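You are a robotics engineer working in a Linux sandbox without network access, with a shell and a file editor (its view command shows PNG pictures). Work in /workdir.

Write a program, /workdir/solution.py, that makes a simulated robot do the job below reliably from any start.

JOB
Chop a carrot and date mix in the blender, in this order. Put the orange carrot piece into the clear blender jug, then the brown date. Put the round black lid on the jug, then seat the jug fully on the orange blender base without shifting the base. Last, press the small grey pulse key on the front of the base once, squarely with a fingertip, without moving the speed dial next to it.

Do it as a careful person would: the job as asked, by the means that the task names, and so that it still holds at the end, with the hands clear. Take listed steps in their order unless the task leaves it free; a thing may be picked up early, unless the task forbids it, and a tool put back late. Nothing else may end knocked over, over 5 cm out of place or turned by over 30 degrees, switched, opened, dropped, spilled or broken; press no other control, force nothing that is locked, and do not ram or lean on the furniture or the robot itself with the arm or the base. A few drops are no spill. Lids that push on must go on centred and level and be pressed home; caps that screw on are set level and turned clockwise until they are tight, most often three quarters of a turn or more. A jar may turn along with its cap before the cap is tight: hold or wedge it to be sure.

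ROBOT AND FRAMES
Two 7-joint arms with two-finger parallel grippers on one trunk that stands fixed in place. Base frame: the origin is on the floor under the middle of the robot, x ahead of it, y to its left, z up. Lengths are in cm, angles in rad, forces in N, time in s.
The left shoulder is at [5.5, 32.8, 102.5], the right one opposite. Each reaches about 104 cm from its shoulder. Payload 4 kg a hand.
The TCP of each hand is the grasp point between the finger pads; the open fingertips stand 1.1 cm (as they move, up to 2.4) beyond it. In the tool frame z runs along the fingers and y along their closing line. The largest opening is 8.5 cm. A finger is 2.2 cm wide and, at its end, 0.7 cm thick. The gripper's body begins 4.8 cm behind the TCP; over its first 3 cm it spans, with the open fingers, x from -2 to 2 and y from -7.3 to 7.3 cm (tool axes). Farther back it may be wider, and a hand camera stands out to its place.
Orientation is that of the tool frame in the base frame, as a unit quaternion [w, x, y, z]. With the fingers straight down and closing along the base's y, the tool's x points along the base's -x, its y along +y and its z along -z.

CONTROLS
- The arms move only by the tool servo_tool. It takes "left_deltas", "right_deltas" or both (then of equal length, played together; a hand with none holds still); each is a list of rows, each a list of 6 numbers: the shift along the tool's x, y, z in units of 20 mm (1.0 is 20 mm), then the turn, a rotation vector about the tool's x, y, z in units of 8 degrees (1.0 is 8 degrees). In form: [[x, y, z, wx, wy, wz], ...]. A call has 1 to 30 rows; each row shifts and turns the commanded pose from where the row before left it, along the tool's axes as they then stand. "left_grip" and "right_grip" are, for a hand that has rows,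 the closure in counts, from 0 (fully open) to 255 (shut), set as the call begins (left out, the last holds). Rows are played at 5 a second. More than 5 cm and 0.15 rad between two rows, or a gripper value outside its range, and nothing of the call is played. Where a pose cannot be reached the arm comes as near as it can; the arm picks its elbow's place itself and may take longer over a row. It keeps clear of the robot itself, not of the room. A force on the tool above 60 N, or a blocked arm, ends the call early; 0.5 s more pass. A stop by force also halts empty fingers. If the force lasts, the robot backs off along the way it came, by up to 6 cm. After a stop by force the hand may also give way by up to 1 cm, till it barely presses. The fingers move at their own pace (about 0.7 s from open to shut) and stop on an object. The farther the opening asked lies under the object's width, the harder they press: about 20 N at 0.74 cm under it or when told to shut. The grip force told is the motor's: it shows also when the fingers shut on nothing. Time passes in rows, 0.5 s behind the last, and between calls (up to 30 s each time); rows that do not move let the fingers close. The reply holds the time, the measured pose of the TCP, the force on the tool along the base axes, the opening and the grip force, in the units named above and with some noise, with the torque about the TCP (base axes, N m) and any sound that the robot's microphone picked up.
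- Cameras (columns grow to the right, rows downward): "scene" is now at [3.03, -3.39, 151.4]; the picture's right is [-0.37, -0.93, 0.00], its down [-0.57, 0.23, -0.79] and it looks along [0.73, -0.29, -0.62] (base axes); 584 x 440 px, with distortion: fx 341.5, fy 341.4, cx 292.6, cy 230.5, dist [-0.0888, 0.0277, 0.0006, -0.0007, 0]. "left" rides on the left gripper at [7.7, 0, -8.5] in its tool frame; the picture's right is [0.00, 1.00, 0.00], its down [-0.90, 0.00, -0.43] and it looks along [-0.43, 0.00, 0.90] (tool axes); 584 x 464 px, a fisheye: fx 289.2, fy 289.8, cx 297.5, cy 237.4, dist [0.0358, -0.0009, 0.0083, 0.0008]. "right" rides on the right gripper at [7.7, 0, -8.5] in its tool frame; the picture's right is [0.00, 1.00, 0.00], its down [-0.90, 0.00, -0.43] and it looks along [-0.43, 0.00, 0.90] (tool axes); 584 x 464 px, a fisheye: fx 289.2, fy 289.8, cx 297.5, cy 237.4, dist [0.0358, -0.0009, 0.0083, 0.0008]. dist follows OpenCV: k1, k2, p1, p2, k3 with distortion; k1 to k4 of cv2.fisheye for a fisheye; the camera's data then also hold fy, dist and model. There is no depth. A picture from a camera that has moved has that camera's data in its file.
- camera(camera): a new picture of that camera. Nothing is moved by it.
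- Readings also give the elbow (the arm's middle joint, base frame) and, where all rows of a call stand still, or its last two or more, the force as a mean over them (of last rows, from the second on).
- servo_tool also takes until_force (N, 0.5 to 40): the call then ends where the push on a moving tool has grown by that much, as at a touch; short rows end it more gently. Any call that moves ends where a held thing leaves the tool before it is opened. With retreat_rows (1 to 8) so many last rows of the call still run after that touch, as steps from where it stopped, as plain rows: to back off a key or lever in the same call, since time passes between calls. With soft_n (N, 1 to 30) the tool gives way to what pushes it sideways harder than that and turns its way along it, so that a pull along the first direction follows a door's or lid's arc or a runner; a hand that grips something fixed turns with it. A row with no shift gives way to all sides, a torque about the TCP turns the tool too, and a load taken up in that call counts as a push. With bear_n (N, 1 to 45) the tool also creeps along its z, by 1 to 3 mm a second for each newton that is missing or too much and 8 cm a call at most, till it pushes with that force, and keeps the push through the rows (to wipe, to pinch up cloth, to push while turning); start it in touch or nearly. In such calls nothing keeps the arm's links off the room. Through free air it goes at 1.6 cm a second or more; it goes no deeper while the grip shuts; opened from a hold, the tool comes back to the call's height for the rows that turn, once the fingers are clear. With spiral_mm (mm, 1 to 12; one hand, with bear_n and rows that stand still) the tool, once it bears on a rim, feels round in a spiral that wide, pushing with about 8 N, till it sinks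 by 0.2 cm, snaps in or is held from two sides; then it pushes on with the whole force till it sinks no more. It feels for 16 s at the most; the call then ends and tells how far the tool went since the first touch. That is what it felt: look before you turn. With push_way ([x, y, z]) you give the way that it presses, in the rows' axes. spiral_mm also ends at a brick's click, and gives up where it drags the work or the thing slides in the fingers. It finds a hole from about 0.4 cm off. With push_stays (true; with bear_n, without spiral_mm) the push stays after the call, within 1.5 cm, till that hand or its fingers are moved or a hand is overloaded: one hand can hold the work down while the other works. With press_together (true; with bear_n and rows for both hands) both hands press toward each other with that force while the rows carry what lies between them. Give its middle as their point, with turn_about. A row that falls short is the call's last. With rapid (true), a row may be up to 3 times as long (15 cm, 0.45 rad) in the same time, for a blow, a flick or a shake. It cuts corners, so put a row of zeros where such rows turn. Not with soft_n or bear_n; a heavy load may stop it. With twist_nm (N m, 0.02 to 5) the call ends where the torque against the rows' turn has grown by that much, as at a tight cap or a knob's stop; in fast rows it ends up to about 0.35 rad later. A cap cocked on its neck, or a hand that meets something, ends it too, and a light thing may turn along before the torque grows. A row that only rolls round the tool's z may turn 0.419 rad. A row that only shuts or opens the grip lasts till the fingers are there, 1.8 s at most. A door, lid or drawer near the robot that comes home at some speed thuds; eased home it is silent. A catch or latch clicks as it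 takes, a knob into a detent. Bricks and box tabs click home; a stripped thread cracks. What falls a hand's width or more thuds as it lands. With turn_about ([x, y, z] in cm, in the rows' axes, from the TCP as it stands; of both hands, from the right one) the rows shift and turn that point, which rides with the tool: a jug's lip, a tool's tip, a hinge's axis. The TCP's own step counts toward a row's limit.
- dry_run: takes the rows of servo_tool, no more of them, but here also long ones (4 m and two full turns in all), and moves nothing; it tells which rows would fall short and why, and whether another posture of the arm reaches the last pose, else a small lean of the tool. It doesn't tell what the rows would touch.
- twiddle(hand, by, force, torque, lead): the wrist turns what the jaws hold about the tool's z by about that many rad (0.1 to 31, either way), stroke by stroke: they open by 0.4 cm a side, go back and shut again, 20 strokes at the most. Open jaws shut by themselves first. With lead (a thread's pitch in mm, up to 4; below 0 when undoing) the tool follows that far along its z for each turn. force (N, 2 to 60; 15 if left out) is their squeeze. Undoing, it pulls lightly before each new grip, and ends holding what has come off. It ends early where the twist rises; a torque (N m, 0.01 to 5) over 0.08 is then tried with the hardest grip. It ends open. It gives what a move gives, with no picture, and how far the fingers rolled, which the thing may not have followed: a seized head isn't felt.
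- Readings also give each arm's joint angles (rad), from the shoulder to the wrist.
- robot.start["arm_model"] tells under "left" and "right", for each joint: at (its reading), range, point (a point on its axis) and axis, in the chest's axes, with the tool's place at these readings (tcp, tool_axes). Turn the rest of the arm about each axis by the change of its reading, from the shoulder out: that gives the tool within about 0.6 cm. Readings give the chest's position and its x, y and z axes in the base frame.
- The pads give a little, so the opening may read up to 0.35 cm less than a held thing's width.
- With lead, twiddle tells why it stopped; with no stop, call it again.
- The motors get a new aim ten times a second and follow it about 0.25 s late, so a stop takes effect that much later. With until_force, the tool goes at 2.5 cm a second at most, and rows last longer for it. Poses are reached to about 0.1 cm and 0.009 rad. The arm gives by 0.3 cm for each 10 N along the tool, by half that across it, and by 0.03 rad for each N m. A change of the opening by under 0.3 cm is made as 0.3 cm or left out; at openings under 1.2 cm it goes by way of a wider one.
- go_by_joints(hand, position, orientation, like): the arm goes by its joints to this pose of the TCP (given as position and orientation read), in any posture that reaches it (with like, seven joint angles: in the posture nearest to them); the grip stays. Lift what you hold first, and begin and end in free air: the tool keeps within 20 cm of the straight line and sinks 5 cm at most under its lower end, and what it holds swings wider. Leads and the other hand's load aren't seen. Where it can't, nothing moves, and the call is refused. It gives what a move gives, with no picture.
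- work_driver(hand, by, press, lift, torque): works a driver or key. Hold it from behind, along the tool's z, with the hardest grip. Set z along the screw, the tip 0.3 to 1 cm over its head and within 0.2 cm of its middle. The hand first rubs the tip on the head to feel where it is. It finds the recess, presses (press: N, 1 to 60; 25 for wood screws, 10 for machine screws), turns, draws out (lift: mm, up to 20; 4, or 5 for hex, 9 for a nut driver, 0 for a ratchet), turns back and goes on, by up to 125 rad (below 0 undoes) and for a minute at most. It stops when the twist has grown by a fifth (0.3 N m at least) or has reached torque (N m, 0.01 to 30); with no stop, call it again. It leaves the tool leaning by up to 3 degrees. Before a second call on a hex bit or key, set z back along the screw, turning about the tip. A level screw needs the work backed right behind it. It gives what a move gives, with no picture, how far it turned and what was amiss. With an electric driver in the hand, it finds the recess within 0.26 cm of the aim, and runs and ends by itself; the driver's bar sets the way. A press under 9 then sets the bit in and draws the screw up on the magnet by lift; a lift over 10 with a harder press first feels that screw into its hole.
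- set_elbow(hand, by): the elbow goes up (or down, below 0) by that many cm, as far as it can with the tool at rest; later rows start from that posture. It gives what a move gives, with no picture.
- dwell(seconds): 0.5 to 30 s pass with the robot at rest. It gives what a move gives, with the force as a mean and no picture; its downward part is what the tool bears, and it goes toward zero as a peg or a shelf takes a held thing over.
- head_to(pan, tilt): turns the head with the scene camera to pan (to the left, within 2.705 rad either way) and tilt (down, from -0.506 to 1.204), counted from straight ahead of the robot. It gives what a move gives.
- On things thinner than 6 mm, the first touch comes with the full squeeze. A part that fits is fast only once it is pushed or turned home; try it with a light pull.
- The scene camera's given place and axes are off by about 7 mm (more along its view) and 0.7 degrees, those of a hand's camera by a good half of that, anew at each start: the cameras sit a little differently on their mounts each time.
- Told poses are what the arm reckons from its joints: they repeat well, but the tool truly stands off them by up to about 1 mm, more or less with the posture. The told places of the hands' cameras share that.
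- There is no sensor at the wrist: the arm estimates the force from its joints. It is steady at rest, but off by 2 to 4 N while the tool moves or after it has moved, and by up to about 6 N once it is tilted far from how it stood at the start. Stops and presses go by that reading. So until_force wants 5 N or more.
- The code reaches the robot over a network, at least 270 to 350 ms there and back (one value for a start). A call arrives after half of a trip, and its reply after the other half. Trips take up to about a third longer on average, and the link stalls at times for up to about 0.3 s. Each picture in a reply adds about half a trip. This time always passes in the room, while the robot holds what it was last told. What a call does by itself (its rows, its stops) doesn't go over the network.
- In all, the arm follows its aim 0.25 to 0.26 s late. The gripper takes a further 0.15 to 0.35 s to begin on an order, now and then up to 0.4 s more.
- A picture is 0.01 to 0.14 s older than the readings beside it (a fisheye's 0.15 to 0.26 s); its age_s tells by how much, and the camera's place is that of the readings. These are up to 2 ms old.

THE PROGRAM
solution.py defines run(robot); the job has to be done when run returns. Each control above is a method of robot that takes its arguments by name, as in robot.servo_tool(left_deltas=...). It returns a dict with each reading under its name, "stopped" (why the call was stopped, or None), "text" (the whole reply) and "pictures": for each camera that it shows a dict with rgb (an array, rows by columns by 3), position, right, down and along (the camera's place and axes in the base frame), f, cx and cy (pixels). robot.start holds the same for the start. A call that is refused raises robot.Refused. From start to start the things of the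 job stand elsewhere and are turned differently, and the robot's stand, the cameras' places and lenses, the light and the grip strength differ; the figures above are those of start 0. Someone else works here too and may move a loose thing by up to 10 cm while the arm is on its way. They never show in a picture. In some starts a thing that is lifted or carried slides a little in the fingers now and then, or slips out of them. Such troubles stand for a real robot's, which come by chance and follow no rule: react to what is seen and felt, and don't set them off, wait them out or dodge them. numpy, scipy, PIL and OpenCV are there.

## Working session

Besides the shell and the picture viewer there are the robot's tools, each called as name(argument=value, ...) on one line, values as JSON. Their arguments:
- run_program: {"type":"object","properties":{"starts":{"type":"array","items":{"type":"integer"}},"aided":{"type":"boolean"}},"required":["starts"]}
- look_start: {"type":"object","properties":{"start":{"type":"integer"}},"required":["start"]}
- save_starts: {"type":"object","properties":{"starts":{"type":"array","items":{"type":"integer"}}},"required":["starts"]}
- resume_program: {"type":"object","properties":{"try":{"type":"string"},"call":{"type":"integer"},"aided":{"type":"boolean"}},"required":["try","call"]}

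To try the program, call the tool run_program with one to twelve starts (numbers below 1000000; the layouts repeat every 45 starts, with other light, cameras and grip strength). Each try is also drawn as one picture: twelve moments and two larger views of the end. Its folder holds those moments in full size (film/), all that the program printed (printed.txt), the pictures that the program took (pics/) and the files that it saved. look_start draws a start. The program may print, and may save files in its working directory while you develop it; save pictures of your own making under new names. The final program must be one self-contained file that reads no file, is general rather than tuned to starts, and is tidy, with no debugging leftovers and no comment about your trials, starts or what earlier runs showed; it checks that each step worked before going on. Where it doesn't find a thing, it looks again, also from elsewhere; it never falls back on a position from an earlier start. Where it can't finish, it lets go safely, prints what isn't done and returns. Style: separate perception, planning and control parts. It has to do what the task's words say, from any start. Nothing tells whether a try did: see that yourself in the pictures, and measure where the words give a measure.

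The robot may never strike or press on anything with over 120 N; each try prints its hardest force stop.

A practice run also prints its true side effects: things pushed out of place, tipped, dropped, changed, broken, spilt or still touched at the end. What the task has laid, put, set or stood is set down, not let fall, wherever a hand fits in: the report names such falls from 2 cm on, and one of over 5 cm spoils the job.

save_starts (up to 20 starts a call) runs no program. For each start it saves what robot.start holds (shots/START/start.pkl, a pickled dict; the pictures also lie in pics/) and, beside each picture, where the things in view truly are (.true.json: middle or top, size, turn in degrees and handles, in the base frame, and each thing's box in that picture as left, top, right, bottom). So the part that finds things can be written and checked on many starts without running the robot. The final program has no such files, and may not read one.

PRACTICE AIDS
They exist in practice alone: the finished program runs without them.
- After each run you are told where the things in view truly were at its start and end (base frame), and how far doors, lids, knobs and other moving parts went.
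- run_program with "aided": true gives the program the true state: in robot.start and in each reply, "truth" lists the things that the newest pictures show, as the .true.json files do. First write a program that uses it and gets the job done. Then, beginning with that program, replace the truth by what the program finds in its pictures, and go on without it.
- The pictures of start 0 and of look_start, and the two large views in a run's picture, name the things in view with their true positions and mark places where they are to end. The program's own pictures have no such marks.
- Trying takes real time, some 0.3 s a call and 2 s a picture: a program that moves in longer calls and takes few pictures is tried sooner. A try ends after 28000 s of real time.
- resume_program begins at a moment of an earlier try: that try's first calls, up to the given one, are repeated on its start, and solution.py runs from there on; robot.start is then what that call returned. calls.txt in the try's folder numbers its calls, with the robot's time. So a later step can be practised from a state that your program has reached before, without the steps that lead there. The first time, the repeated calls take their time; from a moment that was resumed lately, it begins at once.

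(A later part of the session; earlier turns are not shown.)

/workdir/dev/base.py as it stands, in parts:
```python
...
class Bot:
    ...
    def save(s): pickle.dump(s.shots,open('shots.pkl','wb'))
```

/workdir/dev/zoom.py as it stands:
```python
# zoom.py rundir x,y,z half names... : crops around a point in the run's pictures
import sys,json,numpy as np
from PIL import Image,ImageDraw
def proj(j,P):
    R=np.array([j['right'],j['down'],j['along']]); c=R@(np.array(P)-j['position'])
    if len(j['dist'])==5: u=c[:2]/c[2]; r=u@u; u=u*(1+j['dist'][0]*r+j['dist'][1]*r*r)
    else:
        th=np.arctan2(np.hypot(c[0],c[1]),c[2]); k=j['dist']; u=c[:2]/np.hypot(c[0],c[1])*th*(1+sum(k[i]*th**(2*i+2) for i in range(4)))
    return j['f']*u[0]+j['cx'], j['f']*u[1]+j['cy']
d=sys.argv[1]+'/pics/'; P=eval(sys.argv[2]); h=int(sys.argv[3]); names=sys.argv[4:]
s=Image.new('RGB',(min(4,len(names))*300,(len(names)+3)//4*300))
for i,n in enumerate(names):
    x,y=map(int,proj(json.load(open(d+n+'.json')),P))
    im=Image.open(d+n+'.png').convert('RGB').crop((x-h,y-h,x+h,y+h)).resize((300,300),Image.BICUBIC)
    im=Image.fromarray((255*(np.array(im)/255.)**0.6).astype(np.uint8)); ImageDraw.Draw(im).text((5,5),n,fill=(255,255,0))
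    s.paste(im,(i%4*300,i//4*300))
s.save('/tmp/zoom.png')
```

run_program(starts=[450011,450059,450107,450154,450204,450255,450301,450348,450395,450441,450489,450521], aided=false)

```text
start 450011: the program ran to its end; ended at 311 s after 127 calls; force stops 0; side effects: none; picture: runs/036_start450011/film.png
truly, at the start (base frame, cm): carrot piece middle [61.4, 2.1, 86.3], turned 175.0 degrees; blender jar middle [57.9, -46.0, 97.5], turned 130.0 degrees; date middle [55.4, -7.9, 85.8], turned -66.0 degrees; blender lid middle [61.6, -22.7, 87.5], turned 175.0 degrees; blender speed dial middle [65.8, -64.0, 95.7], turned to 0.0 degrees (shut 0.0, open 100.0); blender beater middle [59.7, -44.6, 88.0], turned to -0.0 degrees (shut 0.0, open 360.0); juicer switch middle [73.9, -42.0, 91.5], turned to -0.0 degrees (shut 0.0, open 44.0); faceted water tumbler middle [76.2, 39.0, 93.8], turned 175.0 degrees
truly, at the end (base frame, cm): carrot piece middle [79.2, -65.5, 105.6], turned -168.0 degrees; blender jar middle [74.7, -67.8, 114.0], turned 110.0 degrees; date middle [77.1, -63.2, 104.2], turned -174.0 degrees; blender lid middle [77.0, -67.0, 127.8], turned 145.0 degrees; blender drive top [76.7, -67.2, 101.5], turned -95.0 degrees; blender pulse key middle [65.9, -70.2, 96.4], slid to -0.0 (shut 0.0, open 0.4); blender speed dial middle [65.8, -64.0, 95.7], turned to 0.0 degrees (shut 0.0, open 100.0); blender beater middle [76.8, -67.0, 104.5], turned to 7957.1 degrees (shut 0.0, open 360.0); small pail middle [67.9, -87.5, 103.0], turned 175.0 degrees; 10 litre water bottle middle [24.9, -79.7, 108.0], turned 175.0 degrees; blender middle [76.6, -67.2, 93.9], turned -95.0 degrees; milk powder tin middle [67.9, -87.5,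 90.7], turned -135.0 degrees; faceted water tumbler middle [76.2, 39.0, 93.8], turned 175.0 degrees; blue-rimmed plate middle [50.9, -103.4, 94.6], turned -166.0 degrees; juicer switch middle [73.9, -42.0, 91.5], turned to -0.0 degrees (shut 0.0, open 44.0); round platter middle [51.6, -105.4, 97.4], turned -165.0 degrees
truly, parts that move: blender speed dial turns from 0 (shut) to 100 (open) degrees: 0 at the start, 0 to 0 on the way, 0 at the end; blender beater turns from 0 (shut) to 360 (open) degrees: -0 at the start, -20.1 to 7965.4 on the way, 7957.1 at the end; juicer switch turns from 0 (shut) to 44 (open) degrees: -0 at the start, -0 to -0 on the way, -0 at the end; blender pulse key slides from 0 (shut) to 4 (open) mm: -0 at the start, -0 to 4 on the way, -0 at the end; tin low cupboard door turns from 0 (shut) to 100 (open) degrees: 0 at the start, 0 to 0 on the way, 0 at the end
Done.

start 450059: the program ran to its end; ended at 296 s after 119 calls; force stops 0; side effects: none; picture: runs/036_start450059/film.png
truly, at the start (base frame, cm): carrot piece middle [58.8, 11.7, 86.3], turned -174.0 degrees; blender jar middle [64.8, -36.2, 97.5], turned 141.0 degrees; date middle [64.2, 22.8, 85.8], turned 99.0 degrees; blender lid middle [60.9, -12.7, 87.5], turned 6.0 degrees; blender drive top [87.3, -53.3, 101.5], turned -84.0 degrees; blender pulse key middle [77.3, -58.4, 96.4], slid to -0.0 (shut 0.0, open 0.4); blender speed dial middle [76.0, -52.3, 95.7], turned to 0.0 degrees (shut 0.0, open 100.0); faceted water tumbler middle [66.1, 50.7, 93.8], turned -174.0 degrees; blender beater middle [66.2, -34.5, 88.0], turned to -0.0 degrees (shut 0.0, open 360.0); 20 litre water bottle middle [16.9, -67.0, 111.0], turned -174.0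 degrees; 10 litre water bottle middle [39.0, -75.6, 108.0], turned -174.0 degrees; faceted water tumbler middle [75.2, 46.5, 93.8], turned -174.0 degrees; faceted water tumbler middle [67.3, 60.6, 93.8], turned -174.0 degrees
truly, at the end (base frame, cm): carrot piece middle [84.8, -53.5, 105.0], turned -176.0 degrees; blender jar middle [86.2, -55.2, 114.0], turned 143.0 degrees; date middle [90.0, -54.5, 104.0], turned 94.0 degrees; blender lid middle [87.6, -53.4, 127.8], turned 7.0 degrees; blender jar mouth top [87.5, -53.4, 126.5], turned 143.0 degrees; blender drive top [87.3, -53.3, 101.5], turned -84.0 degrees; blender pulse key middle [77.3, -58.4, 96.4], slid to -0.0 (shut 0.0, open 0.4); blender speed dial middle [76.0, -52.3, 95.7], turned to 0.0 degrees (shut 0.0, open 100.0); juicer switch middle [79.7, -29.1, 91.5], turned to -0.0 degrees (shut 0.0, open 44.0); blender beater middle [87.5, -53.4, 104.5], turned to -23.1 degrees (shut 0.0, open 360.0); centrifugal juicer middle [84.4, -20.1, 102.9], turned -84.0 degrees; blender middle [87.2, -53.3, 93.9], turned -84.0 degrees; faceted water tumbler middle [66.1, 50.7, 93.8], turned -174.0 degrees; steel table spoon middle [80.0, -0.8, 94.1], turned 78.0 degrees; small pail middle [82.6, -74.9, 103.0], turned -174.0 degrees; faceted water tumbler middle [75.2, 46.5, 93.8], turned -174.0 degrees
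truly, parts that move: blender pulse key slides from 0 (shut) to 4 (open) mm: -0 at the start, -0 to 4 on the way, -0 at the end; blender speed dial turns from 0 (shut) to 100 (open) degrees: 0 at the start, 0 to 0 on the way, 0 at the end; blender beater turns from 0 (shut) to 360 (open) degrees: -0 at the start, -26.4 to -0 on the way, -23.1 at the end; juicer switch turns from 0 (shut) to 44 (open) degrees: -0 at the start, -0 to -0 on the way, -0 at the end; tin low cupboard door turns from 0 (shut) to 100 (open) degrees: 0 at the start, 0 to 0 on the way, 0 at the end
Done.

start 450107: the program ran to its end; ended at 305 s after 125 calls; force stops 0; side effects: none; picture: runs/036_start450107/film.png
truly, at the start (base frame, cm): carrot piece middle [57.1, 4.2, 86.3], turned 177.0 degrees; blender jar middle [55.2, -44.0, 97.5], turned 132.0 degrees; date middle [53.6, -7.5, 85.8], turned -9.0 degrees; blender lid middle [58.1, -20.6, 87.5], turned 177.0 degrees; blender pulse key middle [64.0, -68.0, 96.4], slid to -0.0 (shut 0.0, open 0.4); blender speed dial middle [63.7, -61.7, 95.7], turned to 0.0 degrees (shut 0.0, open 100.0); blender beater middle [56.9, -42.5, 88.0], turned to -0.0 degrees (shut 0.0, open 360.0); juicer switch middle [71.1, -39.4, 91.5], turned to -0.0 degrees (shut 0.0, open 44.0); centrifugal juicer middle [77.3, -31.3, 102.9], turned -93.0 degrees; steel table spoon middle [76.0, -11.5, 94.1], turned 69.0 degrees; steel table spoon middle [72.5, -6.3, 94.1], turned -3.0 degrees; faceted water tumbler middle [70.7, 41.5, 93.8], turned 177.0 degrees; steel table spoon middle [81.9, -9.9, 94.0], turned 141.0 degrees; faceted water tumbler middle [73.5, 51.1, 93.8], turned 177.0 degrees; blender middle [74.6, -64.5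, 93.9], turned -93.0 degrees
truly, at the end (base frame, cm): carrot piece middle [71.5, -64.3, 105.0], turned -176.0 degrees; blender jar middle [72.3, -65.2, 114.0], turned 115.0 degrees; date middle [73.3, -67.9, 104.1], turned 165.0 degrees; blender lid middle [74.3, -64.1, 127.8], turned 165.0 degrees; blender drive top [74.7, -64.5, 101.5], turned -93.0 degrees; blender pulse key middle [64.0, -68.0, 96.4], slid to -0.0 (shut 0.0, open 0.4); blender speed dial middle [63.7, -61.7, 95.7], turned to 0.0 degrees (shut 0.0, open 100.0); blender beater middle [74.3, -64.2, 104.5], turned to 5941.5 degrees (shut 0.0, open 360.0); juicer switch middle [71.1, -39.4, 91.5], turned to -0.0 degrees (shut 0.0, open 44.0); faceted water tumbler middle [70.7, 41.5, 93.8], turned 177.0 degrees; blender middle [74.6, -64.5, 93.9], turned -93.0 degrees; 10 litre water bottle middle [23.4, -78.8, 108.0], turned 177.0 degrees; centrifugal juicer middle [77.3, -31.3, 102.9], turned -93.0 degrees; small pail middle [66.6, -85.1, 103.0], turned 177.0 degrees; faceted water tumbler middle [73.5, 51.1, 93.8], turned 177.0 degrees
truly, parts that move: blender pulse key slides from 0 (shut) to 4 (open) mm: -0 at the start, -0 to 4 on the way, -0 at the end; blender speed dial turns from 0 (shut) to 100 (open) degrees: 0 at the start, 0 to 0 on the way, 0 at the end; blender beater turns from 0 (shut) to 360 (open) degrees: -0 at the start, -0 to 5947.2 on the way, 5941.5 at the end; juicer switch turns from 0 (shut) to 44 (open) degrees: -0 at the start, -0 to -0 on the way, -0 at the end; tin low cupboard door turns from 0 (shut) to 100 (open) degrees: 0 at the start, 0 to 0 on the way, 0 at the end
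Done.

start 450154: the program ran to its end; ended at 351 s after 133 calls; force stops 0; side effects: none; picture: runs/036_start450154/film.png
truly, at the start (base frame, cm): carrot piece middle [56.9, 5.7, 86.3], turned 178.0 degrees; blender jar middle [55.7, -42.6, 97.5], turned 133.0 degrees; date middle [67.3, 1.3, 85.8], turned 38.0 degrees; blender lid middle [56.3, -16.9, 87.5], turned 92.0 degrees; blender jar mouth top [57.4, -41.1, 109.9], turned 133.0 degrees; blender pulse key middle [64.9, -66.4, 96.4], slid to -0.0 (shut 0.0, open 0.4); blender speed dial middle [64.5, -60.2, 95.7], turned to 0.0 degrees (shut 0.0, open 100.0); blender beater middle [57.4, -41.1, 88.0], turned to -0.0 degrees (shut 0.0, open 360.0); juicer switch middle [71.5, -37.8, 91.5], turned to -0.0 degrees (shut 0.0, open 44.0); centrifugal juicer middle [77.5, -29.6, 102.9], turned -92.0 degrees; steel table spoon middle [76.0, -9.8, 94.1], turned 70.0 degrees; faceted water tumbler middle [69.9, 43.2, 93.8], turned 178.0 degrees; steel table spoon middle [72.5, -4.6, 94.1], turned -2.0 degrees; blender middle [75.4, -62.8, 93.9], turned -92.0 degrees; faceted water tumbler middle [72.5, 52.8, 93.8], turned 178.0 degrees; steel table spoon middle [81.9, -8.1, 94.0], turned 142.0 degrees
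truly, at the end (base frame, cm): carrot piece middle [73.1, -63.9, 105.5], turned 3.0 degrees; blender jar middle [73.4, -63.6, 114.0], turned 110.0 degrees; date middle [74.6, -66.6, 104.0], turned 165.0 degrees; blender lid middle [75.7, -62.9, 127.9], turned 60.0 degrees; blender drive top [75.5, -62.8, 101.5], turned -92.0 degrees; blender pulse key middle [64.9, -66.4, 96.4], slid to -0.0 (shut 0.0, open 0.4); blender speed dial middle [64.5, -60.2, 95.7], turned to 0.0 degrees (shut 0.0, open 100.0); blender beater middle [75.6, -62.9, 104.5], turned to 9549.3 degrees (shut 0.0, open 360.0); juicer switch middle [71.5, -37.8, 91.5], turned to -0.0 degrees (shut 0.0, open 44.0); blender middle [75.4, -62.8, 93.9], turned -92.0 degrees; faceted water tumbler middle [69.9, 43.2, 93.8], turned 178.0 degrees; centrifugal juicer middle [77.5, -29.6, 102.9], turned -92.0 degrees; small pail middle [67.7, -83.5, 103.0], turned 178.0 degrees; 10 litre water bottle middle [24.4, -77.8, 108.0], turned 178.0 degrees; faceted water tumbler middle [72.5, 52.8, 93.8], turned 178.0 degrees; faceted water tumbler middle [78.2, 37.7, 93.8], turned 178.0 degrees
truly, parts that move: blender pulse key slides from 0 (shut) to 4 (open) mm: -0 at the start, -0 to 4 on the way, -0 at the end; blender speed dial turns from 0 (shut) to 100 (open) degrees: 0 at the start, 0 to 0 on the way, 0 at the end; blender beater turns from 0 (shut) to 360 (open) degrees: -0 at the start, -1.2 to 9549.3 on the way, 9549.3 at the end; juicer switch turns from 0 (shut) to 44 (open) degrees: -0 at the start, -0 to -0 on the way, -0 at the end
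Trouble: the lid slipped out of the fingers.
Done.

start 450204: the program ran to its end; ended at 302 s after 124 calls; force stops 0; side effects: none; picture: runs/036_start450204/film.png
truly, at the start (base frame, cm): carrot piece middle [60.2, 4.3, 86.3], turned -178.0 degrees; blender jar middle [62.7, -43.9, 97.5], turned 137.0 degrees; date middle [58.5, 12.1, 85.8], turned 85.0 degrees; blender lid middle [63.5, -20.3, 87.5], turned -178.0 degrees; blender pulse key middle [73.6, -67.0, 96.4], slid to -0.0 (shut 0.0, open 0.4); blender speed dial middle [72.8, -60.8, 95.7], turned to 0.0 degrees (shut 0.0, open 100.0); blender beater middle [64.2, -42.3, 88.0], turned to -0.0 degrees (shut 0.0, open 360.0); juicer switch middle [78.1, -37.9, 91.5], turned to -0.0 degrees (shut 0.0, open 44.0); faceted water tumbler middle [70.4, 42.7, 93.8], turned -178.0 degrees; centrifugal juicer middle [83.5, -29.3, 102.9], turned -88.0 degrees; steel table spoon middle [80.5, -9.7, 94.1], turned 74.0 degrees; steel table spoon middle [76.5, -4.8, 94.1], turned 2.0 degrees; faceted water tumbler middle [72.3, 52.5, 93.8], turned -178.0 degrees
truly, at the end (base frame, cm): carrot piece middle [82.5, -65.2, 105.0], turned -116.0 degrees; blender jar middle [82.2, -64.5, 114.0], turned 138.0 degrees; date middle [80.2, -61.4, 104.1], turned 67.0 degrees; blender lid middle [83.7, -62.9, 127.8], turned 154.0 degrees; blender jar mouth top [83.7, -62.8, 126.5], turned 138.0 degrees; blender pulse key middle [73.6, -67.0, 96.4], slid to -0.0 (shut 0.0, open 0.4); blender speed dial middle [72.8, -60.8, 95.7], turned to 0.0 degrees (shut 0.0, open 100.0); blender beater middle [83.7, -62.8, 104.5], turned to 4175.7 degrees (shut 0.0, open 360.0); juicer switch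 middle [78.1, -37.9, 91.5], turned to -0.0 degrees (shut 0.0, open 44.0); blender middle [83.9, -62.6, 93.9], turned -88.0 degrees; centrifugal juicer middle [83.5, -29.3, 102.9], turned -88.0 degrees; faceted water tumbler middle [70.4, 42.7, 93.8], turned -178.0 degrees; 10 litre water bottle middle [34.1, -81.4, 108.0], turned -178.0 degrees; small pail middle [77.7, -83.8, 103.0], turned -178.0 degrees; faceted water tumbler middle [72.3, 52.5, 93.8], turned -178.0 degrees
truly, parts that move: blender pulse key slides from 0 (shut) to 4 (open) mm: -0 at the start, -0 to 4 on the way, -0 at the end; blender speed dial turns from 0 (shut) to 100 (open) degrees: 0 at the start, 0 to 0 on the way, 0 at the end; blender beater turns from 0 (shut) to 360 (open) degrees: -0 at the start, -37 to 4186.3 on the way, 4175.7 at the end; juicer switch turns from 0 (shut) to 44 (open) degrees: -0 at the start, -0 to -0 on the way, -0 at the end; tin low cupboard door turns from 0 (shut) to 100 (open) degrees: 0 at the start, 0 to 0 on the way, 0 at the end
Trouble: a finger met something on the way to the lid.
Done.

start 450255: the program ran to its end; ended at 315 s after 127 calls; force stops 0; side effects: none; picture: runs/036_start450255/film.png
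truly, at the start (base frame, cm): carrot piece middle [62.9, 7.9, 86.3], turned -179.0 degrees; blender jar middle [64.8, -40.4, 97.5], turned 136.0 degrees; date middle [58.6, -1.4, 85.8], turned 52.0 degrees; blender lid middle [65.8, -16.8, 87.5], turned -179.0 degrees; blender jar mouth top [66.3, -38.8, 109.9], turned 136.0 degrees; blender drive top [85.8, -59.3, 101.5], turned -89.0 degrees; blender speed dial middle [74.6, -57.4, 95.7], turned to 0.0 degrees (shut 0.0, open 100.0); blender beater middle [66.3, -38.8, 88.0], turned to -0.0 degrees (shut 0.0, open 360.0); 20 litre water bottle middle [14.4, -66.9, 111.0], turned -179.0 degrees; faceted water tumbler middle [73.6, 46.1, 93.8], turned -179.0 degrees; 10 litre water bottle middle [35.7, -77.4, 108.0], turned -179.0 degrees
truly, at the end (base frame, cm): carrot piece middle [88.0, -58.0, 105.7], turned 30.0 degrees; blender jar middle [84.1, -61.1, 114.0], turned 142.0 degrees; date middle [87.0, -55.8, 104.1], turned -21.0 degrees; blender lid middle [85.4, -59.3, 127.9], turned 153.0 degrees; blender jar mouth top [85.5, -59.3, 126.5], turned 142.0 degrees; blender drive top [85.8, -59.3, 101.5], turned -89.0 degrees; blender pulse key middle [75.4, -63.6, 96.4], slid to -0.0 (shut 0.0, open 0.4); blender speed dial middle [74.6, -57.4, 95.7], turned to 0.0 degrees (shut 0.0, open 100.0); juicer switch middle [80.2, -34.6, 91.5], turned to -0.0 degrees (shut 0.0, open 44.0); blender beater middle [85.5, -59.3, 104.5], turned to 3069.4 degrees (shut 0.0, open 360.0); blender middle [85.7, -59.3, 93.9], turned -89.0 degrees; centrifugal juicer middle [85.8, -26.0, 102.9], turned -89.0 degrees; 10 litre water bottle middle [35.7, -77.4, 108.0], turned -179.0 degrees; faceted water tumbler middle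 [73.6, 46.1, 93.8], turned -179.0 degrees; small pail middle [79.2, -80.5, 103.0], turned -179.0 degrees
truly, parts that move: blender speed dial turns from 0 (shut) to 100 (open) degrees: 0 at the start, 0 to 0 on the way, 0 at the end; blender beater turns from 0 (shut) to 360 (open) degrees: -0 at the start, -3.8 to 3077.1 on the way, 3069.4 at the end; juicer switch turns from 0 (shut) to 44 (open) degrees: -0 at the start, -0 to -0 on the way, -0 at the end; blender pulse key slides from 0 (shut) to 4 (open) mm: -0 at the start, -0 to 4 on the way, -0 at the end
Trouble: the lid slipped out of the fingers.
Done.

start 450301: the program ran to its end; ended at 303 s after 125 calls; force stops 0; side effects: none; picture: runs/036_start450301/film.png
truly, at the start (base frame, cm): carrot piece middle [57.2, 11.8, 86.3], turned -173.0 degrees; blender jar middle [63.5, -36.0, 97.5], turned 142.0 degrees; date middle [67.1, 14.4, 85.8], turned 80.0 degrees; blender lid middle [62.4, -12.4, 87.5], turned -173.0 degrees; blender drive top [86.2, -52.9, 101.5], turned -83.0 degrees; blender pulse key middle [76.2, -58.1, 96.4], slid to -0.0 (shut 0.0, open 0.4); blender speed dial middle [74.9, -52.0, 95.7], turned to 0.0 degrees (shut 0.0, open 100.0); faceted water tumbler middle [64.3, 50.9, 93.8], turned -173.0 degrees; blender beater middle [64.9, -34.3, 88.0], turned to -0.0 degrees (shut 0.0, open 360.0); 20 litre water bottle middle [15.9, -67.1, 111.0], turned -173.0 degrees; faceted water tumbler middle [73.4, 46.8, 93.8], turned -173.0 degrees; 10 litre water bottle middle [38.0, -75.6, 108.0], turned -173.0 degrees; faceted water tumbler middle [65.4, 60.9, 93.8], turned -173.0 degrees
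truly, at the end (base frame, cm): carrot piece middle [86.3, -55.6, 105.0], turned -92.0 degrees; blender jar middle [85.0, -54.8, 114.0], turned 141.0 degrees; date middle [85.2, -49.5, 104.0], turned 28.0 degrees; blender lid middle [86.6, -53.0, 127.8], turned -149.0 degrees; blender drive top [86.2, -52.9, 101.5], turned -83.0 degrees; blender pulse key middle [76.3, -58.1, 96.4], slid to -0.0 (shut 0.0, open 0.4); blender speed dial middle [74.9, -52.0, 95.7], turned to 0.0 degrees (shut 0.0, open 100.0); juicer switch middle [78.4, -28.8, 91.5], turned to -0.0 degrees (shut 0.0, open 44.0); blender beater middle [86.4, -53.0, 104.5], turned to 13526.7 degrees (shut 0.0, open 360.0); centrifugal juicer middle [83.1, -19.8, 102.9], turned -83.0 degrees; blender middle [86.1, -52.9, 93.9], turned -83.0 degrees; faceted water tumbler middle [64.3, 50.9, 93.8], turned -173.0 degrees; faceted water tumbler middle [73.4, 46.8, 93.8], turned -173.0 degrees; faceted water tumbler middle [65.4, 60.9, 93.8], turned -173.0 degrees; small pail middle [81.7, -74.6, 103.0], turned -173.0 degrees; steel table spoon middle [78.5, -0.5, 94.1], turned 79.0 degrees
truly, parts that move: blender pulse key slides from 0 (shut) to 4 (open) mm: -0 at the start, -0 to 4 on the way, -0 at the end; blender speed dial turns from 0 (shut) to 100 (open) degrees: 0 at the start, 0 to 0 on the way, 0 at the end; blender beater turns from 0 (shut) to 360 (open) degrees: -0 at the start, -59.3 to 13526.7 on the way, 13526.7 at the end; juicer switch turns from 0 (shut) to 44 (open) degrees: -0 at the start, -0 to -0 on the way, -0 at the end; tin low cupboard door turns from 0 (shut) to 100 (open) degrees: 0 at the start, 0 to 0 on the way, 0 at the end
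Done.

start 450348: the program ran to its end; ended at 282 s after 110 calls; force stops 0; side effects: none; picture: runs/036_start450348/film.png
truly, at the start (base frame, cm): carrot piece middle [61.1, 12.8, 86.3], turned -173.0 degrees; blender jar middle [67.5, -35.1, 97.5], turned 142.0 degrees; date middle [67.5, 9.1, 85.8], turned 10.0 degrees; blender lid middle [66.3, -11.4, 87.5], turned -173.0 degrees; blender jar mouth top [68.9, -33.3, 109.9], turned 142.0 degrees; blender drive top [90.2, -51.9, 101.5], turned -83.0 degrees; blender pulse key middle [80.2, -57.1, 96.4], slid to -0.0 (shut 0.0, open 0.4); blender speed dial middle [78.9, -51.0, 95.7], turned to 0.0 degrees (shut 0.0, open 100.0); 20 litre water bottle middle [19.8, -66.2, 111.0], turned -173.0 degrees; faceted water tumbler middle [68.2, 51.9, 93.8], turned -173.0 degrees; blender beater middle [68.9, -33.3, 88.0], turned to -0.0 degrees (shut 0.0, open 360.0); 10 litre water bottle middle [42.0, -74.7, 108.0], turned -173.0 degrees
truly, at the end (base frame, cm): carrot piece middle [89.0, -49.7, 105.0], turned -69.0 degrees; blender jar middle [88.6, -54.0, 114.0], turned 141.0 degrees; date middle [90.7, -55.3, 104.1], turned -120.0 degrees; blender lid middle [90.0, -52.3, 127.8], turned -174.0 degrees; blender jar mouth top [90.1, -52.3, 126.5], turned 141.0 degrees; blender drive top [90.2, -51.9, 101.5], turned -83.0 degrees; blender pulse key middle [80.2, -57.1, 96.4], slid to -0.0 (shut 0.0, open 0.4); blender speed dial middle [78.9, -51.0, 95.7], turned to 0.0 degrees (shut 0.0, open 100.0); juicer switch middle [82.3, -27.8, 91.5], turned to -0.0 degrees (shut 0.0, open 44.0); blender beater middle [90.1, -52.3, 104.5], turned to 85.4 degrees (shut 0.0, open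 360.0); blender middle [90.1, -51.9, 93.9], turned -83.0 degrees; centrifugal juicer middle [87.0, -18.8, 102.9], turned -83.0 degrees; faceted water tumbler middle [68.2, 51.9, 93.8], turned -173.0 degrees; 10 litre water bottle middle [42.0, -74.7, 108.0], turned -173.0 degrees; small pail middle [85.6, -73.6, 103.0], turned -173.0 degrees; steel table spoon middle [82.4, 0.5, 94.1], turned 79.0 degrees
truly, parts that move: blender pulse key slides from 0 (shut) to 4 (open) mm: -0 at the start, -0 to 4 on the way, -0 at the end; blender speed dial turns from 0 (shut) to 100 (open) degrees: 0 at the start, 0 to 0 on the way, 0 at the end; blender beater turns from 0 (shut) to 360 (open) degrees: -0 at the start, -0 to 88.9 on the way, 85.4 at the end; juicer switch turns from 0 (shut) to 44 (open) degrees: -0 at the start, -0 to -0 on the way, -0 at the end
Done.

start 450395: the program ran to its end; ended at 274 s after 110 calls; force stops 0; side effects: none; picture: runs/036_start450395/film.png
truly, at the start (base frame, cm): carrot piece middle [27.2, 49.5, 86.3], turned -128.0 degrees; blender jar middle [65.6, 20.2, 97.5], turned -173.0 degrees; date middle [25.5, 56.5, 85.8], turned -130.0 degrees; blender lid middle [48.0, 36.1, 87.5], turned -128.0 degrees; blender jar mouth top [65.3, 22.4, 109.9], turned -173.0 degrees; blender drive top [93.6, 24.4, 101.5], turned -38.0 degrees; blender speed dial middle [85.0, 17.0, 95.7], turned to 0.0 degrees (shut 0.0, open 100.0); lid middle [38.8, -45.1, 117.3], turned -98.0 degrees; 20 litre water bottle middle [54.1, -35.5, 111.0], turned -128.0 degrees; dish liquid bottle middle [38.8, -45.1, 102.9], turned -98.0 degrees; steel table spoon middle [44.7, 56.0, 94.1], turned 52.0 degrees; steel table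 spoon middle [50.9, 55.9, 94.1], turned 124.0 degrees; steel table spoon middle [43.1, 62.1, 94.1], turned -20.0 degrees; steel table spoon middle [53.0, 61.7, 94.0], turned -164.0 degrees; cutlery basket middle [48.0, 60.3, 91.5], turned -128.0 degrees; centrifugal juicer middle [67.8, 45.5, 102.9], turned -38.0 degrees
truly, at the end (base frame, cm): carrot piece middle [90.9, 23.1, 105.0], turned 33.0 degrees; blender jar middle [93.0, 22.2, 114.0], turned 177.0 degrees; blender lid middle [93.1, 24.6, 127.8], turned -148.0 degrees; blender jar mouth top [93.2, 24.5, 126.5], turned 177.0 degrees; blender pulse key middle [90.2, 13.7, 96.4], slid to -0.0 (shut 0.0, open 0.4); blender speed dial middle [85.0, 17.0, 95.7], turned to 0.0 degrees (shut 0.0, open 100.0); lid middle [38.8, -45.1, 117.3], turned -98.0 degrees; 20 litre water bottle middle [54.1, -35.5, 111.0], turned -128.0 degrees; dish liquid bottle middle [38.8, -45.1, 102.9], turned -98.0 degrees; juicer switch middle [71.0, 35.8, 91.5], turned to -0.0 degrees (shut 0.0, open 44.0); blender middle [93.5, 24.3, 93.9], turned -38.0 degrees; 10 litre water bottle middle [75.7, -25.8, 108.0], turned -128.0 degrees; small pail middle [105.7, 5.9, 103.0], turned -128.0 degrees; centrifugal juicer middle [67.8, 45.5, 102.9], turned -38.0 degrees; deep plastic bowl middle [67.6, -57.0, 115.4], turned -128.0 degrees; milk powder tin middle [105.7, 5.9, 90.7], turned -78.0 degrees
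truly, parts that move: blender speed dial turns from 0 (shut) to 100 (open) degrees: 0 at the start, 0 to 0 on the way, 0 at the end; juicer switch turns from 0 (shut) to 44 (open) degrees: -0 at the start, -0 to -0 on the way, -0 at the end; blender beater turns from 0 (shut) to 360 (open) degrees: -0 at the start, -41 to -0 on the way, -33.3 at the end; blender pulse key slides from 0 (shut) to 4 (open) mm: -0 at the start, -0 to 4 on the way, -0 at the end; tin low cupboard door turns from 0 (shut) to 100 (open) degrees: 0 at the start, 0 to 0 on the way, 0 at the end
Done.

start 450441: the program ran to its end; ended at 148 s after 58 calls; force stops 0; side effects: blender lid was let fall 4 cm into its place; picture: runs/036_start450441/film.png
truly, at the start (base frame, cm): carrot piece middle [31.2, 50.0, 86.3], turned -131.0 degrees; blender jar middle [68.0, 18.7, 97.5], turned -176.0 degrees; date middle [21.0, 55.1, 85.8], turned -104.0 degrees; blender lid middle [51.3, 35.5, 87.5], turned -131.0 degrees; blender jar mouth top [67.9, 21.0, 109.9], turned -176.0 degrees; blender drive top [96.2, 21.4, 101.5], turned -41.0 degrees; blender pulse key middle [92.3, 10.9, 96.4], slid to -0.0 (shut 0.0, open 0.4); blender speed dial middle [87.2, 14.5, 95.7], turned to 0.0 degrees (shut 0.0, open 100.0); lid middle [37.8, -45.1, 117.3], turned -101.0 degrees; 20 litre water bottle middle [53.5, -36.3, 111.0], turned -131.0 degrees; dish liquid bottle middle [37.8, -45.1, 102.9], turned -101.0 degrees; steel table spoon middle [49.0, 55.6, 94.1], turned 49.0 degrees; steel table spoon middle [55.3, 55.1, 94.1], turned 121.0 degrees; steel table spoon middle [47.8, 61.7, 94.1], turned -23.0 degrees; cutlery basket middle [52.6, 59.7, 91.5], turned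 -131.0 degrees; steel table spoon middle [57.6, 60.8, 94.0], turned -167.0 degrees
truly, at the end (base frame, cm): carrot piece middle [69.9, 20.1, 89.4], turned -63.0 degrees; blender jar middle [68.0, 18.8, 97.5], turned -176.0 degrees; date middle [69.3, 24.7, 87.5], turned 147.0 degrees; blender lid middle [67.9, 20.9, 111.3], turned -177.0 degrees; blender jar mouth top [67.9, 21.0, 109.9], turned -176.0 degrees; blender drive top [96.2, 21.4, 101.5], turned -41.0 degrees; blender pulse key middle [92.3, 10.9, 96.4], slid to -0.0 (shut 0.0, open 0.4); blender speed dial middle [87.2, 14.5, 95.7], turned to 0.0 degrees (shut 0.0, open 100.0); lid middle [37.8, -45.1, 117.3], turned -101.0 degrees; 20 litre water bottle middle [53.5, -36.3, 111.0], turned -131.0 degrees; dish liquid bottle middle [37.8, -45.1, 102.9], turned -101.0 degrees; blender beater middle [67.9, 21.0, 88.0], turned to -66.3 degrees (shut 0.0, open 360.0); juicer switch middle [74.2, 34.0, 91.5], turned to -0.0 degrees (shut 0.0, open 44.0); centrifugal juicer middle [71.6, 43.9, 102.9], turned -41.0 degrees; blender middle [96.1, 21.3, 93.9], turned -41.0 degrees; 10 litre water bottle middle [75.6, -27.8, 108.0], turned -131.0 degrees
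truly, parts that move: blender pulse key slides from 0 (shut) to 4 (open) mm: -0 at the start, -0 to -0 on the way, -0 at the end; blender speed dial turns from 0 (shut) to 100 (open) degrees: 0 at the start, 0 to 0 on the way, 0 at the end; juicer switch turns from 0 (shut) to 44 (open) degrees: -0 at the start, -0 to -0 on the way, -0 at the end; blender beater turns from 0 (shut) to 360 (open) degrees: -0 at the start, -66.3 to -0 on the way, -66.3 at the end
Trouble: the fingers missed the lid.
Trouble: the lid slipped out of the fingers.
Trouble: neither arm finds room for it.
Trouble: neither arm finds room for it.
Trouble: neither arm finds room for it.
Trouble: neither arm finds room for it.
Trouble: neither arm finds room for it.
Trouble: neither arm finds room for it.
Not done: put the lid on; seat the jug on the base; press the pulse key; take the hand away.

start 450489: the program ran to its end; ended at 278 s after 109 calls; force stops 0; side effects: none; picture: runs/036_start450489/film.png
truly, at the start (base frame, cm): carrot piece middle [60.5, 9.0, 86.3], turned -176.0 degrees; blender jar middle [64.9, -39.1, 97.5], turned 139.0 degrees; date middle [68.1, 4.9, 85.8], turned 105.0 degrees; blender lid middle [64.7, -15.5, 87.5], turned -176.0 degrees; blender jar mouth top [66.4, -37.4, 109.9], turned 139.0 degrees; blender drive top [87.0, -56.9, 101.5], turned -86.0 degrees; blender speed dial middle [75.7, -55.6, 95.7], turned to 0.0 degrees (shut 0.0, open 100.0); blender beater middle [66.4, -37.4, 88.0], turned to -0.0 degrees (shut 0.0, open 360.0); faceted water tumbler middle [69.1, 47.7, 93.8], turned -176.0 degrees; 20 litre water bottle middle [16.1, -68.3, 111.0], turned -176.0 degrees; faceted water tumbler middle [70.6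, 57.6, 93.8], turned -176.0 degrees
truly, at the end (base frame, cm): carrot piece middle [84.0, -55.8, 105.9], turned -124.0 degrees; blender jar middle [85.4, -58.4, 114.0], turned 145.0 degrees; blender lid middle [86.9, -56.4, 127.8], turned 174.0 degrees; blender jar mouth top [86.7, -56.6, 126.5], turned 145.0 degrees; blender pulse key middle [76.8, -61.7, 96.4], slid to -0.0 (shut 0.0, open 0.4); blender speed dial middle [75.7, -55.6, 95.7], turned to 0.0 degrees (shut 0.0, open 100.0); blender beater middle [86.7, -56.6, 104.5], turned to 13672.9 degrees (shut 0.0, open 360.0); juicer switch middle [80.1, -32.5, 91.5], turned to -0.0 degrees (shut 0.0, open 44.0); blender middle [86.9, -56.9, 93.9], turned -86.0 degrees; centrifugal juicer middle [85.1, -23.6, 102.9], turned -86.0 degrees; faceted water tumbler middle [69.1, 47.7, 93.8], turned -176.0 degrees; small pail middle [81.6, -78.4, 103.0], turned -176.0 degrees; 10 litre water bottle middle [37.9, -77.7, 108.0], turned -176.0 degrees; faceted water tumbler middle [70.6, 57.6, 93.8], turned -176.0 degrees
truly, parts that move: blender speed dial turns from 0 (shut) to 100 (open) degrees: 0 at the start, 0 to 0 on the way, 0 at the end; blender beater turns from 0 (shut) to 360 (open) degrees: -0 at the start, -6.6 to 13672.9 on the way, 13672.9 at the end; juicer switch turns from 0 (shut) to 44 (open) degrees: -0 at the start, -0 to -0 on the way, -0 at the end; blender pulse key slides from 0 (shut) to 4 (open) mm: -0 at the start, -0 to 4 on the way, -0 at the end
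Done.

start 450521: the program ran to its end; ended at 355 s after 132 calls; force stops 0; side effects: none; picture: runs/036_start450521/film.png
truly, at the start (base frame, cm): carrot piece middle [51.1, -37.5, 86.3], turned 139.0 degrees; blender jar middle [20.1, -74.5, 97.5], turned 94.0 degrees; date middle [58.2, -43.9, 85.8], turned -136.0 degrees; blender lid middle [36.8, -57.7, 87.5], turned 139.0 degrees; blender jar mouth top [22.4, -74.3, 109.9], turned 94.0 degrees; blender drive top [23.0, -102.6, 101.5], turned -131.0 degrees; blender speed dial middle [16.0, -93.7, 95.7], turned to 0.0 degrees (shut 0.0, open 100.0); steel table spoon middle [56.9, -55.3, 94.1], turned -41.0 degrees; steel table spoon middle [63.0, -53.9, 94.1], turned -113.0 degrees; steel table spoon middle [56.5, -61.5, 94.1], turned 31.0 degrees; steel table spoon middle [66.1, -59.2, 94.0], turned 175.0 degrees; cutlery basket middle [61.0, -58.8, 91.5], turned 139.0 degrees; steel table spoon middle [62.1, -63.8, 94.0], turned 103.0 degrees; faceted water tumbler middle [87.8, -25.8, 93.8], turned 139.0 degrees; faceted water tumbler middle [84.7, -16.3, 93.8], turned 139.0 degrees
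truly, at the end (base frame, cm): carrot piece middle [20.8, -103.3, 105.0], turned 12.0 degrees; blender jar middle [20.9, -101.8, 114.0], turned 71.0 degrees; date middle [26.4, -100.6, 104.1], turned -52.0 degrees; blender lid middle [23.1, -102.6, 127.9], turned 114.0 degrees; blender drive top [23.0, -102.6, 101.5], turned -131.0 degrees; blender pulse key middle [12.5, -98.8, 96.4], slid to -0.0 (shut 0.0, open 0.4); blender speed dial middle [16.0, -93.7, 95.7], turned to 0.0 degrees (shut 0.0, open 100.0); blender beater middle [23.0, -102.5, 104.5], turned to 13540.0 degrees (shut 0.0, open 360.0); blender middle [22.9, -102.6, 93.9], turned -131.0 degrees; juicer switch middle [35.5, -80.6, 91.5], turned to -0.0 degrees (shut 0.0, open 44.0); small pail middle [4.0, -113.9, 103.0], turned 139.0 degrees; 10 litre water bottle middle [-26.3, -82.5, 108.0], turned 139.0 degrees; centrifugal juicer middle [45.3, -77.9, 102.9], turned -131.0 degrees
truly, parts that move: blender speed dial turns from 0 (shut) to 100 (open) degrees: 0 at the start, 0 to 0 on the way, 0 at the end; tin low cupboard door turns from 0 (shut) to 100 (open) degrees: 0 at the start, 0 to 0 on the way, 0 at the end; juicer switch turns from 0 (shut) to 44 (open) degrees: -0 at the start, -0 to -0 on the way, -0 at the end; blender beater turns from 0 (shut) to 360 (open) degrees: -0 at the start, -52.3 to 13540 on the way, 13540 at the end; blender pulse key slides from 0 (shut) to 4 (open) mm: -0 at the start, -0 to 4 on the way, -0 at the end
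Done.
```

```bash
cd /workdir
ls runs/036_start450441/pics | grep png | sed 's/.png//' | tr '\n' ' '; echo; tail -22 runs/036_start450441/calls.txt | tr '\n' ';'; echo
for s in 450395 450489; do ls runs/036_start$s/pics | grep png | sed 's/.png//' | tr '\n' ' '; echo; done; cat dev/x3.py
```

```text
000_left 000_right 000_scene 005_left 015_left 016_scene 018_left 021_left 025_left 030_left 040_left 043_left 047_left 051_left 053_left 062_left 065_left 075_left 
37 94.3 s servo_tool;38 94.6 s camera;39 98.4 s servo_tool;40 98.8 s camera;41 104.7 s servo_tool;42 105.9 s servo_tool;43 109.1 s servo_tool;44 112.2 s servo_tool;45 114.2 s servo_tool;46 116.3 s servo_tool;47 116.6 s camera;48 120.8 s servo_tool;49 121.1 s camera;50 125.7 s servo_tool;51 128.3 s servo_tool;52 130.1 s servo_tool;53 133.7 s go_by_joints;54 137.8 s go_by_joints;55 141.0 s go_by_joints;56 142.3 s servo_tool;57 142.6 s camera;58 148.2 s servo_tool;
000_left 000_right 000_scene 006_left 016_left 018_left 021_left 025_left 031_left 039_left 042_left 046_left 050_left 054_left 062_left 065_left 067_scene 068_left 074_left 081_left 087_left 089_left 096_left 098_left 099_left 103_left 118_left 123_left 125_left 
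000_left 000_right 000_scene 007_right 015_right 018_right 022_right 027_right 036_right 039_right 043_right 050_right 058_right 061_right 063_scene 064_right 071_right 076_right 082_right 084_right 091_right 093_right 094_right 098_right 115_right 121_right 123_right 
# fault injection
_done = set(); _rng = np.random.default_rng()
def _once(k):
    if k in _done: return False
    _done.add(k); print('INJECT', k); return True
_sv = Arm.servo
def _servo(self, poses, still=1, **more):
    l = self.load
    if l and l.name in PIECES and len(poses) > 5 and poses[-1].p[2] > COUNTER + 15 and _once('drop ' + l.name):
        _sv(self, poses[:3 if l.name == 'carrot' else 6])
        _sv(self, [], 5, **{self.side + '_grip': 100}); _sv(self, [], 7, **{self.side + '_grip': 255})
    return _sv(self, poses, still, **more)
Arm.servo = _servo
_pp = Cook.pinch_piece
def _pinch(self, name, later=()):
    if name == 'date' and 1.2 < self.kitchen.frame.yaw / DEG < 10 and _once('relay'): raise OutOfReach('x')
    return _pp(self, name, later)
Cook.pinch_piece = _pinch
_cy = Arm.carry
_off = {}
def _carry(self, poses, step, until_force=None):
    if self.load.name == 'lid' and len(poses) > 2 and _once('lid off'):
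        d = 1.4 * heading(_rng.uniform(0, 7)); print(d); poses = [p.shifted(d) for p in poses]
    return _cy(self, poses, step, until_force)
Arm.carry = _carry
_lj = Cook.lower_jug
def _lower(self, arm, seat):
    if _once('seat off'):
        d = 1.0 * heading(_rng.uniform(0, 7)); print(d); seat = seat.shifted(d)
    return _lj(self, arm, seat)
Cook.lower_jug = _lower
```

```bash
cd /workdir && python dev/zoom.py runs/036_start450395 65.3,22.4,88 50 039_left 046_left && cp /tmp/zoom.png /tmp/z1.png && python dev/zoom.py runs/036_start450489 66.4,-37.4,88 50 036_right 043_right && python -c "
from PIL import Image
a=Image.open('/tmp/z1.png'); b=Image.open('/tmp/zoom.png'); s=Image.new('RGB',(1200,620)); s.paste(a,(0,0)); s.paste(b,(600,0))
import glob
for i,f in enumerate(['runs/036_start450441/pics/065_left.png','runs/036_start450441/pics/075_left.png',sorted(glob.glob('runs/036_start450441/film/*'))[-1]]): s.paste(Image.open(f).convert('RGB').resize((400,318)),(400*i,302))
s.save('/tmp/z2.png')"
```

```text
(no output)
```

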